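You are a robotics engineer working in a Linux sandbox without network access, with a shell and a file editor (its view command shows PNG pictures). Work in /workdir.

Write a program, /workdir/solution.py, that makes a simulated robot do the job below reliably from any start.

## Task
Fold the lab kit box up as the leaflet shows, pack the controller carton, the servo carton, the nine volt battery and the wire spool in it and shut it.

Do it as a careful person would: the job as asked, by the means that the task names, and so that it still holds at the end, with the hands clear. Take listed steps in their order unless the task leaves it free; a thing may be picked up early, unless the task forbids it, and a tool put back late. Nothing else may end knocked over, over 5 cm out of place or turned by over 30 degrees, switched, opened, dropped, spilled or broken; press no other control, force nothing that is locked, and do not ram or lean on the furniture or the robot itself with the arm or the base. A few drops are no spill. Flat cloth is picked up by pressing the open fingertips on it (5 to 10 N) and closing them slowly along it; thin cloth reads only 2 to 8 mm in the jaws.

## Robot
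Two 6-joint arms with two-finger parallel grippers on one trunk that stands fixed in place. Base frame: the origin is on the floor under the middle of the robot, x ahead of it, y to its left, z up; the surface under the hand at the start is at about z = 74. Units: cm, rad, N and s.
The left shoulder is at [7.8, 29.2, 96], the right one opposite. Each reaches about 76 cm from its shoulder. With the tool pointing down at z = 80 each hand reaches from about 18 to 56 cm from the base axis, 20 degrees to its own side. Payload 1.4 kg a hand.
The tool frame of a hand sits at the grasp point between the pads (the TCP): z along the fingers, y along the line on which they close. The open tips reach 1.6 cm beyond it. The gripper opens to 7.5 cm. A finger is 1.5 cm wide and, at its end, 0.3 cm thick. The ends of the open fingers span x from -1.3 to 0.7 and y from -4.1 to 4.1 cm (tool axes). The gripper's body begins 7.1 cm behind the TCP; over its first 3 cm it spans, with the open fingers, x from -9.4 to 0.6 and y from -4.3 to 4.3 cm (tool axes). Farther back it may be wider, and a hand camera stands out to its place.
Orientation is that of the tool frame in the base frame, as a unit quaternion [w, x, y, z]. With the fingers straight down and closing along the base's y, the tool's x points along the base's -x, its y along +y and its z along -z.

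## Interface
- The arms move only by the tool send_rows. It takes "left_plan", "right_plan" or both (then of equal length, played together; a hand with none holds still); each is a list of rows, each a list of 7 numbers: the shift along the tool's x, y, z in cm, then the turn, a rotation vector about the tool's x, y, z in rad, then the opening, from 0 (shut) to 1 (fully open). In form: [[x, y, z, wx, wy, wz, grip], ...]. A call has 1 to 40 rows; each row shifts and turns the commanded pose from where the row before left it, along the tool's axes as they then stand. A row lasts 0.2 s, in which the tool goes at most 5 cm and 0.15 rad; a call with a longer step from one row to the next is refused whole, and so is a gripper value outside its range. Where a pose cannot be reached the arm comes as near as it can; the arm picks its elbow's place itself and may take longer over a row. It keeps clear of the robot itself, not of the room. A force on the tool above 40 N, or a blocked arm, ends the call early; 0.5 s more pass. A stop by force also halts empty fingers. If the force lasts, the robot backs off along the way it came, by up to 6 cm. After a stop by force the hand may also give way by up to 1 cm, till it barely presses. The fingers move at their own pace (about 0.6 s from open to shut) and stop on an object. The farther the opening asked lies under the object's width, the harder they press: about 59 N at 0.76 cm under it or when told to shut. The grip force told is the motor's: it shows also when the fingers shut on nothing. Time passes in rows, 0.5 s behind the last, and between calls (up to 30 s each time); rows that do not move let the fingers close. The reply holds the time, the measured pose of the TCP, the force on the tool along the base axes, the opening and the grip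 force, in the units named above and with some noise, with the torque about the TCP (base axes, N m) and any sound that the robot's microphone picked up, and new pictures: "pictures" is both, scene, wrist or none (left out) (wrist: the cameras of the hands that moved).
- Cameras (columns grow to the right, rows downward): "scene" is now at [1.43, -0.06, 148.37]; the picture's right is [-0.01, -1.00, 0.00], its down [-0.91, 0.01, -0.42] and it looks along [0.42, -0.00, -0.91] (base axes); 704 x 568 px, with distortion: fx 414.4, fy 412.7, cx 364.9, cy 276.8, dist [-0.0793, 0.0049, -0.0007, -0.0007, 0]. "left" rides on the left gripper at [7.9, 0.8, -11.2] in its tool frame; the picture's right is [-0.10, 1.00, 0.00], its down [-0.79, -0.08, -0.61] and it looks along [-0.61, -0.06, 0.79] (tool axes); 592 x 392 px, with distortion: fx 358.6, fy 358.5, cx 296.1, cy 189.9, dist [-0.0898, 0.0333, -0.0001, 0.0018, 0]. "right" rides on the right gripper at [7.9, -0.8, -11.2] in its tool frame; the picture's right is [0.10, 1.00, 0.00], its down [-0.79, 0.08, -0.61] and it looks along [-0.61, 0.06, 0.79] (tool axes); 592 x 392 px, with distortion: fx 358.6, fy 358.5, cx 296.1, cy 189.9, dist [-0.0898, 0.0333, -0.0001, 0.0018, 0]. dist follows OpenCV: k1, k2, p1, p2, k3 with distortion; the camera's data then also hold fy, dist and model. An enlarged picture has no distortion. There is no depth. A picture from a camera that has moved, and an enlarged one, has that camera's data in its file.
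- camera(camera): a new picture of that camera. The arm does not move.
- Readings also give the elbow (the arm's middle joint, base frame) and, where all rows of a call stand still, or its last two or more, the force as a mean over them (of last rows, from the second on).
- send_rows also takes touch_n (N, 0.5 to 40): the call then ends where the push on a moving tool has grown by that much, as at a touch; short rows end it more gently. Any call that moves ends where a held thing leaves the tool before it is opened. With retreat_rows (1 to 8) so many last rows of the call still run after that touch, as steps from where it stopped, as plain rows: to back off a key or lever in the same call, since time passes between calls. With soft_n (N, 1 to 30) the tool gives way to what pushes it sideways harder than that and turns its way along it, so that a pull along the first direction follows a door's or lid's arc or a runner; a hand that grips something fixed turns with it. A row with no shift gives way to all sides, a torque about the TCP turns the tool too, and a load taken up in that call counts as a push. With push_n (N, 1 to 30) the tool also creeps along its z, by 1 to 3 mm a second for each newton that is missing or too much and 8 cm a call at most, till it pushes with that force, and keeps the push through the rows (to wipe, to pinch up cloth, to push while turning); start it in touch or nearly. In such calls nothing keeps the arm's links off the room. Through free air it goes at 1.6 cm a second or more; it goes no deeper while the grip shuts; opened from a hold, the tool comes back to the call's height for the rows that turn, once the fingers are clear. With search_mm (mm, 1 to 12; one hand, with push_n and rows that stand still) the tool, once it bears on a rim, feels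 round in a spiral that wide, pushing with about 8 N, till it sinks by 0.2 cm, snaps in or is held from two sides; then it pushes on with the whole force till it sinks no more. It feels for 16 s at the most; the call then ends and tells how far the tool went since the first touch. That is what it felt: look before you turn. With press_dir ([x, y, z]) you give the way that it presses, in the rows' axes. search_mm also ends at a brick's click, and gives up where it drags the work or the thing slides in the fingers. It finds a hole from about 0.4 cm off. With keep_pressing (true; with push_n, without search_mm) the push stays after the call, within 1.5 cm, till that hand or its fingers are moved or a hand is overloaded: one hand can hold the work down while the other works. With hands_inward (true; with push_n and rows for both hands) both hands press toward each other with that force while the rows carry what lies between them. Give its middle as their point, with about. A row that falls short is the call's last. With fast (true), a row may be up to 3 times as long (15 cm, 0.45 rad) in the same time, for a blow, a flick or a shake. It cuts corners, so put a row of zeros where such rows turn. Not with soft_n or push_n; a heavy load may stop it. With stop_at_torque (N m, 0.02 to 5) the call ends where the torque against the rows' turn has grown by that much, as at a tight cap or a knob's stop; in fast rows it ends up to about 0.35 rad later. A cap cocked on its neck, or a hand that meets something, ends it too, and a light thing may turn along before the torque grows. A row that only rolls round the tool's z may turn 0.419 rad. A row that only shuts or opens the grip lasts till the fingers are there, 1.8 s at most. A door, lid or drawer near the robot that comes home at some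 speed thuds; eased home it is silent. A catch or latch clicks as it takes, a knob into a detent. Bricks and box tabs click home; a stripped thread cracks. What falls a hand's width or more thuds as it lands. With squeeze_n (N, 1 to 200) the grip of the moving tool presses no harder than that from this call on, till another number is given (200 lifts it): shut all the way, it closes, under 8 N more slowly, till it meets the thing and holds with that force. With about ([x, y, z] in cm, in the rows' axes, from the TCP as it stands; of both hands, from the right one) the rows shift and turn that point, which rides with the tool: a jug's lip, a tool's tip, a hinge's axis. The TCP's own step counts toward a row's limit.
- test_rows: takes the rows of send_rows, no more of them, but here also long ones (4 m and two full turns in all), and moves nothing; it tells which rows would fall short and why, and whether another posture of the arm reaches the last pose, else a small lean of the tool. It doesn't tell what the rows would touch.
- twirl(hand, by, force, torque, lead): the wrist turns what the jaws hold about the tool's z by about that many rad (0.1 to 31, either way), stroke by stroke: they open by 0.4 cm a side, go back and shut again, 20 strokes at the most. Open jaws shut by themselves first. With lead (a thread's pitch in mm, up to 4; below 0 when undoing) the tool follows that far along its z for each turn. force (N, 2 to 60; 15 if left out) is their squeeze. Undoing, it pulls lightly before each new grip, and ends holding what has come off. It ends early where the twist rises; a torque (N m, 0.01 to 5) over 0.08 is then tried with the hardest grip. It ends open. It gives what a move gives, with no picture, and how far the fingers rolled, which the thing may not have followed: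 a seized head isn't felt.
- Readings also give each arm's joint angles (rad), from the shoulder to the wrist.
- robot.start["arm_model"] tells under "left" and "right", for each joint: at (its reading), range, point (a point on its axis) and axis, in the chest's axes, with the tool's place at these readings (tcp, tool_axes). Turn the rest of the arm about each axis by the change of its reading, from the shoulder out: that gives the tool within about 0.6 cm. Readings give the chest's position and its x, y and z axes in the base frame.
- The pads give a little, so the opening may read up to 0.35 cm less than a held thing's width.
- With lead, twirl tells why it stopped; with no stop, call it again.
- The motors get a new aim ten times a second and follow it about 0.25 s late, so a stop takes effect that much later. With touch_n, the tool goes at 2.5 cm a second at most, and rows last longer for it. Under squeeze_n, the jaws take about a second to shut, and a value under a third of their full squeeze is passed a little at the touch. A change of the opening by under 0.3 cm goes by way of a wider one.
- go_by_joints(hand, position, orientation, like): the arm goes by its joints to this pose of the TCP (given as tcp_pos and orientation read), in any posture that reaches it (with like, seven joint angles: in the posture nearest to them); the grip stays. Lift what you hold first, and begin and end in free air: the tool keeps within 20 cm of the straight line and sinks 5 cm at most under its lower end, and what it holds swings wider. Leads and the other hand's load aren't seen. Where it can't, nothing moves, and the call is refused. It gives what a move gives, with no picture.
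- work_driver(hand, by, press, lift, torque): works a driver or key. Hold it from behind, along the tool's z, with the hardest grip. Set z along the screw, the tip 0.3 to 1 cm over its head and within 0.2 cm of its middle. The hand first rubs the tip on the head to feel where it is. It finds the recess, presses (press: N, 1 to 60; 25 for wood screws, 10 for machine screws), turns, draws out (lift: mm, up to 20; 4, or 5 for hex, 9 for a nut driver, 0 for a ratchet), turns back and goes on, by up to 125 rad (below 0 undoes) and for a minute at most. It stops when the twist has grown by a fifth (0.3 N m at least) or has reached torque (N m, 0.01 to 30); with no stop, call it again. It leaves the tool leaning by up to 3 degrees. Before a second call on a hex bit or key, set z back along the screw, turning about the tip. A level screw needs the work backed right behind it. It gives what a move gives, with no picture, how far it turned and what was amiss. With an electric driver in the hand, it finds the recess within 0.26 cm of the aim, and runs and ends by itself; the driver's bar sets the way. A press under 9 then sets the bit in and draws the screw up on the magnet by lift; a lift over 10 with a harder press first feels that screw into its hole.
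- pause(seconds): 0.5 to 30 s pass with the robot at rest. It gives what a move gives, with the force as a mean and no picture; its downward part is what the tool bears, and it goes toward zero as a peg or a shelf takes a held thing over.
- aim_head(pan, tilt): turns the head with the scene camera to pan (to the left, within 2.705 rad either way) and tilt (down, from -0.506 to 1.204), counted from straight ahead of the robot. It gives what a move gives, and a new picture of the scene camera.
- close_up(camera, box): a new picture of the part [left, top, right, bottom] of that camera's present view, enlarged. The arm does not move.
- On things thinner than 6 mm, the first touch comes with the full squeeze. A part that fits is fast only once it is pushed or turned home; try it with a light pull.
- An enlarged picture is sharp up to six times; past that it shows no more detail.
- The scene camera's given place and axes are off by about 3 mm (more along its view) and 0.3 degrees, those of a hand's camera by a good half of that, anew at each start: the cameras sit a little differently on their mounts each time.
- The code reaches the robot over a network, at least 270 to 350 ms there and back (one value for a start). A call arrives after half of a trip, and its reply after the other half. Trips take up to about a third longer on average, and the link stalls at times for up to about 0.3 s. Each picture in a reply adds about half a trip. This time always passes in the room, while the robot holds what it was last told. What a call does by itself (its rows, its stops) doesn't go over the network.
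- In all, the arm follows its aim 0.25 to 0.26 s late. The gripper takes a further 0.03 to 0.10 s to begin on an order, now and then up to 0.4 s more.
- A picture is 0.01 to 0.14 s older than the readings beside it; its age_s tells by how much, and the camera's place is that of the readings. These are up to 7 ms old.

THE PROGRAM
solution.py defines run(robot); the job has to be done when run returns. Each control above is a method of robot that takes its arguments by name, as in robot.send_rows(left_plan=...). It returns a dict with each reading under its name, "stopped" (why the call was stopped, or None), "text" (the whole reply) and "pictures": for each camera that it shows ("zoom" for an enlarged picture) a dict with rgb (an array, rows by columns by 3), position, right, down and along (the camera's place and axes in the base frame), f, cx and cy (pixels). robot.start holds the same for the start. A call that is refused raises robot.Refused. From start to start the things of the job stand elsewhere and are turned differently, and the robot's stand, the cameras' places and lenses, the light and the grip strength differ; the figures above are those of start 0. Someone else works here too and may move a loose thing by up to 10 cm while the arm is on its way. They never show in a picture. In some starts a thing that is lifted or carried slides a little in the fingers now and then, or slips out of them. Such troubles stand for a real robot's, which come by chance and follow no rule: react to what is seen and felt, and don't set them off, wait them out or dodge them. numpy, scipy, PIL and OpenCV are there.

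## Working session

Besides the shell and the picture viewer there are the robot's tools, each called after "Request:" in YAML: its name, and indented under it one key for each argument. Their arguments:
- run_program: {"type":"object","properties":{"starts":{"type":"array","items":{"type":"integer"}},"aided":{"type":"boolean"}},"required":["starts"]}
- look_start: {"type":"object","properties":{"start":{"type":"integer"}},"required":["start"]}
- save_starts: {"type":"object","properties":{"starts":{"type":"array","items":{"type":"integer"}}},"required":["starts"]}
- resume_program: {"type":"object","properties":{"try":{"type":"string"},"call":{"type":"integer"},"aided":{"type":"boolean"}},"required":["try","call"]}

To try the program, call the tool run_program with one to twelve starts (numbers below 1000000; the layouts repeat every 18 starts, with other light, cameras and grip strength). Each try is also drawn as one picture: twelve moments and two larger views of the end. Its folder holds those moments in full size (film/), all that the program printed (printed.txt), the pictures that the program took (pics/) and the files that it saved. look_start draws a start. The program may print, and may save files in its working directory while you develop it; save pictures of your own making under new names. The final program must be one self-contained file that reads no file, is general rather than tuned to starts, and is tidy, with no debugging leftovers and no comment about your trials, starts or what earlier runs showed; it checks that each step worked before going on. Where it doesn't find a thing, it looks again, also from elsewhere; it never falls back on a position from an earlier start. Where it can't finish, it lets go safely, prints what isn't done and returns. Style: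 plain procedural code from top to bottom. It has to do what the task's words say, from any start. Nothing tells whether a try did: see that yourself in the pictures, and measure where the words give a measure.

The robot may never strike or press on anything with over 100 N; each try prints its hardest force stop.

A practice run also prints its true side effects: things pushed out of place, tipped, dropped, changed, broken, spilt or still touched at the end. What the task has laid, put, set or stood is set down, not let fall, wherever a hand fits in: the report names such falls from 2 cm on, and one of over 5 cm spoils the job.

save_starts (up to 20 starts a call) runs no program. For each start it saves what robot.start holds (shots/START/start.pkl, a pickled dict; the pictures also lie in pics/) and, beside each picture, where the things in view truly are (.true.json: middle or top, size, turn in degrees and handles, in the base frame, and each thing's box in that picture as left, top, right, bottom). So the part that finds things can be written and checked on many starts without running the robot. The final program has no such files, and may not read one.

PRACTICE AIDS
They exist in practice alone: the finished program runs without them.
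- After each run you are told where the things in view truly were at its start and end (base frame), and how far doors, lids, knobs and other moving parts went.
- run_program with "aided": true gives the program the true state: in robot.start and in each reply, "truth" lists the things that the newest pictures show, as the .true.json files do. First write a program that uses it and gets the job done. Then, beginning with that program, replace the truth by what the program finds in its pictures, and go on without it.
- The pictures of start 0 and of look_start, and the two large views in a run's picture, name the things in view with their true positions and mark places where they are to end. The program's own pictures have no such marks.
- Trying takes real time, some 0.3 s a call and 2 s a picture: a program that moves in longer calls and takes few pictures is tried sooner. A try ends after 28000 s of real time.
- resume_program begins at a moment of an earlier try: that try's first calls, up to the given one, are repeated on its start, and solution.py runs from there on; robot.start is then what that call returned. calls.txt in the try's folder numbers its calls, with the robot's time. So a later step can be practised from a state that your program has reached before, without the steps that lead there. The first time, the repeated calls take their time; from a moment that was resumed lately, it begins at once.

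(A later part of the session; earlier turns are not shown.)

```bash
cd /workdir; cat dev/lib2.py; cat dev/cal0.py; cat dev/t2.py; cat dev/mont.py; cat dev/dry.py; cat dev/mk.sh dev/res.sh; ls dev/old; cat dev/log.txt | tail -40
```

```text
import time, pickle
from PIL import Image
np.set_printoptions(precision=2,suppress=True,linewidth=200)
S={};DRY=False
LOG=open('log.txt','w')
def print(*a):
    LOG.write(' '.join(str(x) for x in a)+'\n');LOG.flush()
OFF={'left':np.radians([-0.05,0.44,-0.49,0.36,-0.26,-3.56]),'right':np.radians([0.4,-0.83,1.44,-1.41,1.01,1.23])}
def raw(r,h):
    return np.array(r[h+'_tcp_pos'],float), Rot.from_quat(r[h+'_orientation'],scalar_first=True).as_matrix()
def rd(r,h):
    P,R,_=fk(h,ik(h,*raw(r,h))[0]+OFF[h]);return P[-1],R
def frame(z,x):
    z=np.array(z,float);z/=np.linalg.norm(z);x=np.array(x,float);x=x-z*(x@z);x/=np.linalg.norm(x)
    return np.c_[x,np.cross(z,x),z]
DOWN=frame([0,0,-1],[-1,0,0])
def rz(d): return rot((0,0,1),np.radians(d))
def ry(d): return rot((0,1,0),np.radians(d))
def rx(d): return rot((1,0,0),np.radians(d))
def cs(d): return np.cos(np.radians(d)),np.sin(np.radians(d))
def proj(p,P):
    d=np.asarray(P,float)-p['position'];z=d@p['along'];x=d@p['right']/z;y=d@p['down']/z
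    if 'dist' in p:
        k1,k2,p1,p2,k3=p['dist'];r2=x*x+y*y;k=1+k1*r2+k2*r2*r2
        x,y=x*k+2*p1*x*y+p2*(r2+2*x*x),y*k+p1*(r2+2*y*y)+2*p2*x*y
    return np.stack([p['f']*x+p['cx'],p.get('fy',p['f'])*y+p['cy']],-1)
class Count:
    def __init__(s,r): s.r=r;s.start=r.start;s.Refused=r.Refused
    def __getattr__(s,k):
        def f(**kw):
            S['calls']+=1;return getattr(s.r,k)(**kw)
        return f
def mark(name):
    print('MARK',name,S['calls']);pickle.dump({k:v for k,v in S.items() if k not in('robot','r')},open('mark_%s.pkl'%name,'wb'))
def sync(r):
    for h in SIDE:
        S[h]=raw(r,h);S[h+'w']=dict(p=rd(r,h)[0],R=rd(r,h)[1],o=np.zeros(3),F=np.zeros(3));S[h+'s']=np.zeros(6)
def init(robot):
    robot=Count(robot);S['calls']=0
    if 'STATE' in globals():
        S.update(pickle.loads(STATE));S['robot']=robot;S['r']=robot.start;S['n']=0;return robot
    S['robot']=robot;S['n']=0;S['r']=robot.start;S['scene']={k:v for k,v in robot.start['pictures']['scene'].items() if k!='rgb'}
    sync(robot.start)
    for h in SIDE: S[h+'g']=min(1,robot.start[h+'_finger_gap']/7.5)
    truth(robot.start);S['box']=S['tbox'];return robot
def truth(r,tag=None):
    T={''.join(w[0] for w in t['name'].replace('lab kit box ','').split()):t for t in r.get('truth',[])}
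    S.setdefault('ang',{}).update({n:t['now'] for n,t in T.items() if 'now' in t});S.setdefault('T',{}).update(T)
    if 'lkb' in T:
        b=T['lkb'];S['tbox']=(np.array([*b['centre'][:2],74.0]),rz(b['yaw']))
        pose='%s %d %s'%(fm(b['centre']),b['yaw'],b['tilt'] or '');same=pose==S.get('pose');S['pose']=pose if tag else S.get('pose')
        if tag: print(tag,'' if same else pose,' '.join('%s %s'%(n,t['now']) for n,t in T.items() if 'now' in t and abs(t['now']-S.setdefault('shown',{}).get(n,0))>1.1))
        if tag: S['shown'].update({n:t['now'] for n,t in T.items() if 'now' in t and abs(t['now']-S['shown'].get(n,0))>1.1})
    return T
def ang(*names):
    truth(S['r']);return [90 if DRY else S['ang'].get(n,0) for n in names]
def rebox(): S['box']=S['tbox']
def save(pic,name,r=None):
    Image.fromarray(pic['rgb']).save(name+'.png');pic=dict(pic)
    if r: pic['reply']={k:v for k,v in r.items() if k!='pictures'}
    pickle.dump(pic,open(name+'.pkl','wb'))
def snap(tag,P=(0,0,0),half=100):
    if DRY: return
    robot=S['robot'];S['n']+=1
    if isinstance(P,str):
        r=robot.camera(camera=P);pic=r['pictures'][P]
    else:
        c=proj(S['scene'],B(P))
        r=robot.close_up(camera='scene',box=[int(max(0,c[0]-half)),int(max(0,c[1]-half*.8)),int(min(704,c[0]+half)),int(min(568,c[1]+half*.8))]);pic=r['pictures']['zoom']
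    pic['last']={k:v for k,v in S['r'].items() if k!='pictures'}
    save(pic,'p%02d_%s'%(S['n'],tag),r);truth(r,'  [%d %s] t=%.0f'%(S['n'],tag,S['r']['time_s']))
    return r
def B(p): return S['box'][0]+S['box'][1]@np.array(p,float)
def iB(p): return S['box'][1].T@(np.array(p,float)-S['box'][0])

KP=np.array([80,80,80,10,10,10.]);BAND=np.array([5,12,8.5,9,7,6])*1e-3;BIAS=np.array([0,0,-3.5,0,0,0])*1e-3
TIP=(0,0,1.6);FLEX=np.array([1,.6,.6,9,9,9])*1e-3
def A(p,R,o=TIP,F=(0,0,0),g=None,v=2.5,j=False):
    "waypoint in the base frame"
    return dict(p=np.array(p,float),R=R,o=np.array(o,float),F=np.array(F,float),g=g,v=v,j=j)
def W(p,R,o=TIP,F=(0,0,0),g=None,v=2.5,j=False):
    "waypoint: tool point o at box point p, R and force F (on the world) in box axes"
    return A(B(p),S['box'][1]@R,o,S['box'][1]@np.array(F,float),g,v,j)
def jac(h,q,pt):
    P,R,Ax=fk(h,q);return np.cross(Ax,pt-P[[0,1,2,3,4,4]]).T/100
def qof(h,w): return ik(h,w['p']-w['R']@w['o'],w['R'])
HAND=np.array([[0,0,1,.7],[-1,0,-1.5,1.4],[-2.5,0,-4.5,2.6],[-1,2.7,-8.6,1.6],[-1,-2.7,-8.6,1.6],[-7.8,2.7,-8.6,1.6],[-7.8,-2.7,-8.6,1.6],[-4.4,0,-10,4.2],[-4.4,0,-16.6,4.2],[3,0,-11,2.5],[8.5,0,-12,3]])
def balls(h,q):
    P,R,_=fk(h,q);return np.r_[np.c_[P[-1]+HAND[:,:3]@R.T,HAND[:,3]],[[*(P[3]+f*(P[2]-P[3])),4.2] for f in (0,.25,.5,.75,1)]]
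PAD=np.array([2.8,4.3,4.5,3.4,3.4,4,4,2.4,0,0,0,1.6,2.6,.6,2.5,2.5])
def plate(b):
    r=b[:,3]+PAD;m=np.hypot(np.maximum(b[:,0]-15.1,0),np.maximum(b[:,2]-85.2,0))-r
    s=np.hypot(np.hypot(b[:,0]-7,abs(b[:,1])-30),np.maximum(b[:,2]-98,0))-r-3.9
    return min(m.min(),s[:11].min())
def apart(a,b): return (np.linalg.norm(a[:,None,:3]-b[None,:,:3],axis=2)-a[:,None,3]-b[None,:,3]).min()
def count(h,a,b):
    d=np.linalg.norm(a['p']+a['R']@(b['o']-a['o'])-b['p']);w=Rot.from_matrix(a['R'].T@b['R']).magnitude()
    if b.get('j'):
        qa,qb=qof(h,a)[0],qof(h,b)[0];P=[fk(h,qa+f*(qb-qa)) for f in np.linspace(0,1,9)]
        d=8*max(np.linalg.norm(x[0][-1]-y[0][-1]) for x,y in zip(P,P[1:]));w=8*max(Rot.from_matrix(x[1].T@y[1]).magnitude() for x,y in zip(P,P[1:]))
    return int(max(1,np.ceil(max(d/b.get('v',2.5),w/0.13,np.linalg.norm(b['F']-a['F'])/4)-1e-6)))
def move(left=None,right=None,hold=0,tag='',tries=4,**kw):
    robot=S['robot'];P={h:(v if isinstance(v,list) else [v]) for h,v in (('left',left),('right',right)) if v is not None}
    Qc={h:[] for h in P};Q={h:[] for h in P};K=max(len(v) for v in P.values());rows={h:[] for h in P};seg=[];before={h:S[h+'w'] for h in SIDE};warn=set()
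    for k in range(K):
        T={h:v[min(k,len(v)-1)] for h,v in P.items()}
        n=max(count(h,S[h+'w'],T[h]) for h in P);seg+=[k]*n
        for h in P:
            a,b=S[h+'w'],T[h];o=b['o'];p0=a['p']+a['R']@(o-a['o']);w=Rot.from_matrix(a['R'].T@b['R']).as_rotvec();qa=qof(h,a)[0];ql=qa+FLEX*(jac(h,qa,a['p']).T@a['F']);qb=qof(h,b)[0]
            if b.get('g') is not None: S[h+'g']=b['g']
            for i in range(1,n+1):
                f=i/n;F=a['F']+f*(b['F']-a['F'])
                if b.get('j'): Pc,R,_=fk(h,qa+f*(qb-qa));p=Pc[-1]+R@o
                else: p=p0+f*(b['p']-p0);R=a['R']@Rot.from_rotvec(w*f).as_matrix()
                q,m=ik(h,p-R@o,R)
                Q[h].append(q);tau=jac(h,q,p).T@F;q=q+FLEX*tau
                S[h+'s']=np.clip(S[h+'s']+(q-ql)/0.002,-1,1);ql=q
                qc=q-OFF[h]+BAND*S[h+'s']+BIAS+tau/KP
                Pc,Rc,_=fk(h,qc);Qc[h].append(qc+OFF[h]*0)
                if min(m,ik(h,Pc[-1],Rc)[1])<0 and (h,k) not in warn: print('UNREACH',h,tag,k,i,q,m);warn.add((h,k))
                if (np.linalg.norm(Pc[-1]-p+R@o)>14.5 or Rot.from_matrix(R.T@Rc).magnitude()>.45) and (h,-1) not in warn: print('STRAIN',h,tag,k,fm(Pc[-1]-p+R@o));warn.add((h,-1))
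                cp,cR=S[h];wv=Rot.from_matrix(cR.T@Rc).as_rotvec();d=cR.T@(Pc[-1]-cp)
                sc=min(1,0.149/max(1e-9,np.linalg.norm(wv)),4.95/max(1e-9,np.linalg.norm(d)));wv*=sc;d*=sc
                rows[h].append([float(v) for v in (*d,*wv,S[h+'g'])]);S[h]=(cp+cR@d,cR@Rot.from_rotvec(wv).as_matrix())
            S[h+'w']=b
    for h in P: rows[h]+=[[0,0,0,0,0,0,S[h+'g']]]*hold
    if DRY:
        Bs={h:[balls(h,q) for q in Q.get(h,[qof(h,S[h+'w'])[0]]*len(seg))] for h in SIDE}
        pl=[min(plate(Bs[h][i]) for h in P) for i in range(len(seg))];ap=[apart(a,b) for a,b in zip(*Bs.values())];lo=min(min(b[2:,2]-b[2:,3]) for h in P for b in Bs[h])-74
        Cs={h:[balls(h,q) for q in Qc.get(h,[ik(h,*S[h])[0]]*len(seg))] for h in SIDE};cp=[apart(a,b) for a,b in zip(*Cs.values())]
        if min(cp)<6.5: print('NEAR',tag,'%.1f (%d)'%(min(cp),seg[np.argmin(cp)]))
        if min(pl)<.5 or min(ap)<1.5 or lo<2.3: print('CLEAR',tag,'plate %.1f (%d) apart %.1f (%d) low %.1f'%(min(pl),seg[np.argmin(pl)],min(ap),seg[np.argmin(ap)],lo))
        S['r']['time_s']+=.2*(len(seg)+hold)+.9;S['tbox']=S['box'];return S['r']
    seg+=[K-1]*hold
    for i in range(0,len(seg),40):
        r=robot.send_rows(**{h+'_plan':rows[h][i:i+40] for h in P},**kw);S['r']=r
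        for l in r['text'].split('\n'):
            if not any(l.startswith(w) for w in ('time_s','left_','right_','chest','head','left joints','right joints','stops so')): print('   >>',tag,l[:200])
        if 'out of reach' in r['text']: print('ABORT');snap('abort');raise SystemExit
        if 'now the measured one' in r['text']:
            sync(r)
            if tries==0: return r
            import re
            k=seg[min(len(seg)-1,i+int(re.search(r'in row (\d+)',r['text']).group(1))-1)]
            todo={h:[dict(w,v=w.get('v',2.5)*.8) for w in P[h][min(k,len(P[h])-1):]] if h in P else [dict(before[h],v=1,j=False)] for h in SIDE}
            return move(**todo,hold=hold,tag=tag,tries=tries-1,**kw)
    if tag:
        s=''
        for h in P:
            p,R=rd(r,h);w=S[h+'w'];s+=' %s %s e%s F%s g%.1f'%(h[0],fm(iB(p+R@w['o'])),fm(S['box'][1].T@(p+R@w['o']-w['p'])),fm(S['box'][1].T@r[h+'_wrist_force'],0),r[h+'_finger_gap'])
        truth(r,tag+s+' |')
    else: truth(r)
    return r
def here(h,o=TIP):
    p,R=rd(S['r'],h);return iB(p+R@np.array(o))
D=frame([0,0,-1],[0,-1,0])   # camera toward the box's front; tool y = -u
def park(h): return A((26,42*SIDE[h],96),DOWN,v=4.5,j=True)
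def HD(h): return {'left':-1,'right':1}[h]
def press(h,p,R,F):
    return [W(np.add(p,(0,0,1.2)),R,g=0),W(p,R,F=(0,0,-3),v=.35),W(p,R,F=(0,0,-F))]
def tipzoom(h,o,tag,half=49):
    if DRY: return
    s=SIDE[h];c=proj(dict(position=np.array([7.9,.8*s,-11.2]),right=np.array([-.1*s,1,0]),down=np.array([-.79,-.08*s,-.61]),along=np.array([-.61,-.06*s,.79]),f=358.6,cx=296,cy=190),o)
    r=S['robot'].close_up(camera=h,box=[int(c[0]-half),int(c[1]-half*.66),int(c[0]+half),int(c[1]+half*.66)]);S['n']+=1;save(r['pictures']['zoom'],'p%02d_%s'%(S['n'],tag),r)
def fm(v,n=1): return '('+','.join('%.*f'%(n,x) for x in v)+')'
def anchor():
    if DRY: return
    for h in SIDE:
        p,R=raw(S['r'],h);p=p+(0,0,1);r=S['robot'].go_by_joints(hand=h,position=p.tolist(),orientation=Rot.from_matrix(R).as_quat(scalar_first=True).tolist(),like=S['r'][h+'_joint angles'])
        S['r']=r;S[h]=(p,R);S[h+'w']=dict(p=rd(r,h)[0],R=rd(r,h)[1],o=np.zeros(3),F=np.zeros(3));print('anchor',raw(r,h)[0]-p,r['time_s'])
from vis0 import *
for run in ('015_start17','015_start1'):
  out=pickle.load(open('/tmp/cal_%s.pkl'%run,'rb'))
  for h in SIDE:
    O=[o for o in out if o[0]==h];rows=[];ql=None
    for _,q,p,R,c0,x,H in O:
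        P,_,A=fk(h,q);piv=P[[0,1,2,3,4,4]]
        Jq=np.r_[np.cross(A,c0-piv).T,A.T]       # camera twist per joint offset
        sg=np.zeros(6) if ql is None else np.sign(q-ql);ql=q
        grav=sum(m*np.cross(A,c-piv)[:,2]*(np.arange(6)<=k) for m,c,k in((1.5,(P[1]+P[2])/2,1),(1,(P[2]+P[3])/2,2),(.4,P[3],3),(.4,P[4],4),(.7,P[4]+R@[0,0,6],5)))*-.098
        rows.append((Jq,np.kron(np.eye(2),R),Jq*sg,Jq*grav,np.r_[np.eye(3),np.zeros((3,3))],-x,H,p-c0))
    for name,use,sd in(('off',[0],[.03]),('off+cam',[0,1],[.03,[.15]*3+[.003]*3]),('+back',[0,1,2],[.03,[.15]*3+[.003]*3,.005]),('+grav+T',[0,1,2,3,4],[.03,[.15]*3+[.003]*3,.005,.003,.1])):
        X=[np.hstack([r[k] for k in use]) for r in rows];pr=np.concatenate([np.ones(rows[0][k].shape[1])*s for k,s in zip(use,sd)])
        Hs=[np.linalg.inv(np.linalg.inv(r[6])/16+np.diag([.03]*3+[.001]*3)**2) for r in rows]
        b=np.linalg.solve(sum(x.T@H@x for x,H in zip(X,Hs))+np.diag(pr**-2.),sum(x.T@H@r[5] for x,H,r in zip(X,Hs,rows)))
        E=np.array([r[5]-x@b for x,r in zip(X,rows)]);dp=np.array([e[:3]+np.cross(e[3:],r[7]) for e,r in zip(E,rows)])
        print(run,h[0],name,'rms',dp.std(0),np.degrees(E[:,3:]).std(0),'off',np.degrees(b[:6]))
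        if name=='+grav+T':print('     cam',b[6:9],np.degrees(b[9:12]),'back',np.degrees(b[12:18]),'grav',b[18:24]*1e3,b[24:])
exec(open('tv.py').read());ims=[]
for r in RUNS:
    reset();t=time.time();v=load(r+'/c01_scene.pkl');m=find_blank(v);b=v.T['lab kit box'];t1=time.time()
    v=load(r+'/c02_blank.pkl');m2,bad,H=fit_box(v,m,POSE+('z','pitch','roll'))
    e=lambda m:np.array([m['x']-b['centre'][0],m['y']-b['centre'][1],wrap(m['yaw']-b['yaw']),m['z']-74,m['pitch'],m['roll']])
    print(r[-7:],e(m)[:3],e(m2),'%.3f'%bad,1/np.sqrt(np.diag(H)),'%.1f %.1f'%(t1-t,time.time()-t1));ims.append(overlay(v,m2))
sheet(ims,4)
import sys
from PIL import Image,ImageDraw
import os
def mont(files,out,cols=3,w=None):
    ims=[Image.open(f).convert('RGB') for f in files]
    if w: ims=[i.resize((w,int(i.height*w/i.width)),Image.LANCZOS) for i in ims]
    W=max(i.width for i in ims);H=max(i.height for i in ims)
    M=Image.new('RGB',(W*min(cols,len(ims)),H*((len(ims)+cols-1)//cols)))
    for k,i in enumerate(ims):
        ImageDraw.Draw(i).text((3,2),os.path.basename(files[k])[:-4],fill=(255,255,0))
        M.paste(i,(k%cols*W,k//cols*H))
    M.save(out)
if __name__=='__main__': mont(sys.argv[3:],'/tmp/a.png',int(sys.argv[1]),int(sys.argv[2]))
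import sys,pickle,os
os.chdir('/tmp');g={'__name__':'x'};exec(open('/workdir/solution.py').read(),g);g['DRY']=True
class R:
    Refused=Exception
    start=pickle.load(open('/workdir/shots/17/start.pkl','rb'))
import json
R.start['truth']=[]
T=json.load(open('/workdir/shots/17/pics/000_scene.true.json'));T=T if isinstance(T,list) else T['things']
R.start['truth']=T if 'STATE' not in g else [t for t in T if 'lab kit' not in t['name']]
g['run'](R());print(open('/tmp/log.txt').read(),'time',g['S']['r']['time_s'])
#!/bin/bash
# mk.sh exp.py [run mark]
cd /workdir/dev; cat kin.py lib2.py $1 > ../solution.py
if [ -n "$2" ]; then python3 -c "
import glob,pickle
b=open(glob.glob('/workdir/runs/$2*/mark_$3.pkl')[0],'rb').read();print('STATE=',repr(b))
import sys;print('call',pickle.loads(b)['calls'],file=sys.stderr)" >> ../solution.py; fi; python3 -m py_compile ../solution.py; date
#!/bin/bash
# usage: res.sh cols width
cd /workdir/runs; cd $(ls | tail -1); cat log.txt; python3 /workdir/dev/mont.py ${1:-4} ${2:-440} p??_*.png; date
e1.py
e10.py
e11.py
e12.py
e13.py
e14.py
e15.py
e16.py
e17.py
e18.py
e19.py
e2.py
e20.py
e21.py
e22.py
e23.py
e24.py
e25.py
e26.py
e27.py
e28.py
e29.py
e3.py
e4.py
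e5.py
e6.py
e7.py
e8.py
e9.py
kin0.py
lib0.py
lib1.py
s1.py
st1.py
st3.py
t.py
left -42 [ 0.43  0.86  1.41  0.89  1.56 -1.85] 0.20777021913565275
left 0 [ 0.43  0.88  1.37  0.91  1.56 -1.12] 0.6309615222455642
left 45 [ 0.42  0.89  1.35  0.92  1.56 -0.34] 0.6188773550469553
left 90 [0.41 0.89 1.35 0.92 1.56 0.43] 0.6196712156071129
left 120 [0.41 0.89 1.36 0.91 1.56 0.95] 0.6274687182835348
left 145 [0.4  0.87 1.38 0.9  1.56 1.38] 0.6367323881554885
right -42 [ 0.6   1.06  1.03  1.07  1.56 -1.72] 0.3363199174833569
right 0 [ 0.6   1.09  0.98  1.09  1.56 -0.99] 0.44249215618782944
right 45 [ 0.59  1.1   0.94  1.11  1.56 -0.22] 0.42635343800437653
right 90 [0.58 1.1  0.95 1.1  1.56 0.56] 0.4312732961160939
right 120 [0.57 1.08 0.98 1.09 1.56 1.08] 0.445137403995175
right 145 [0.57 1.07 1.01 1.08 1.56 1.51] 0.4598184444027531
```

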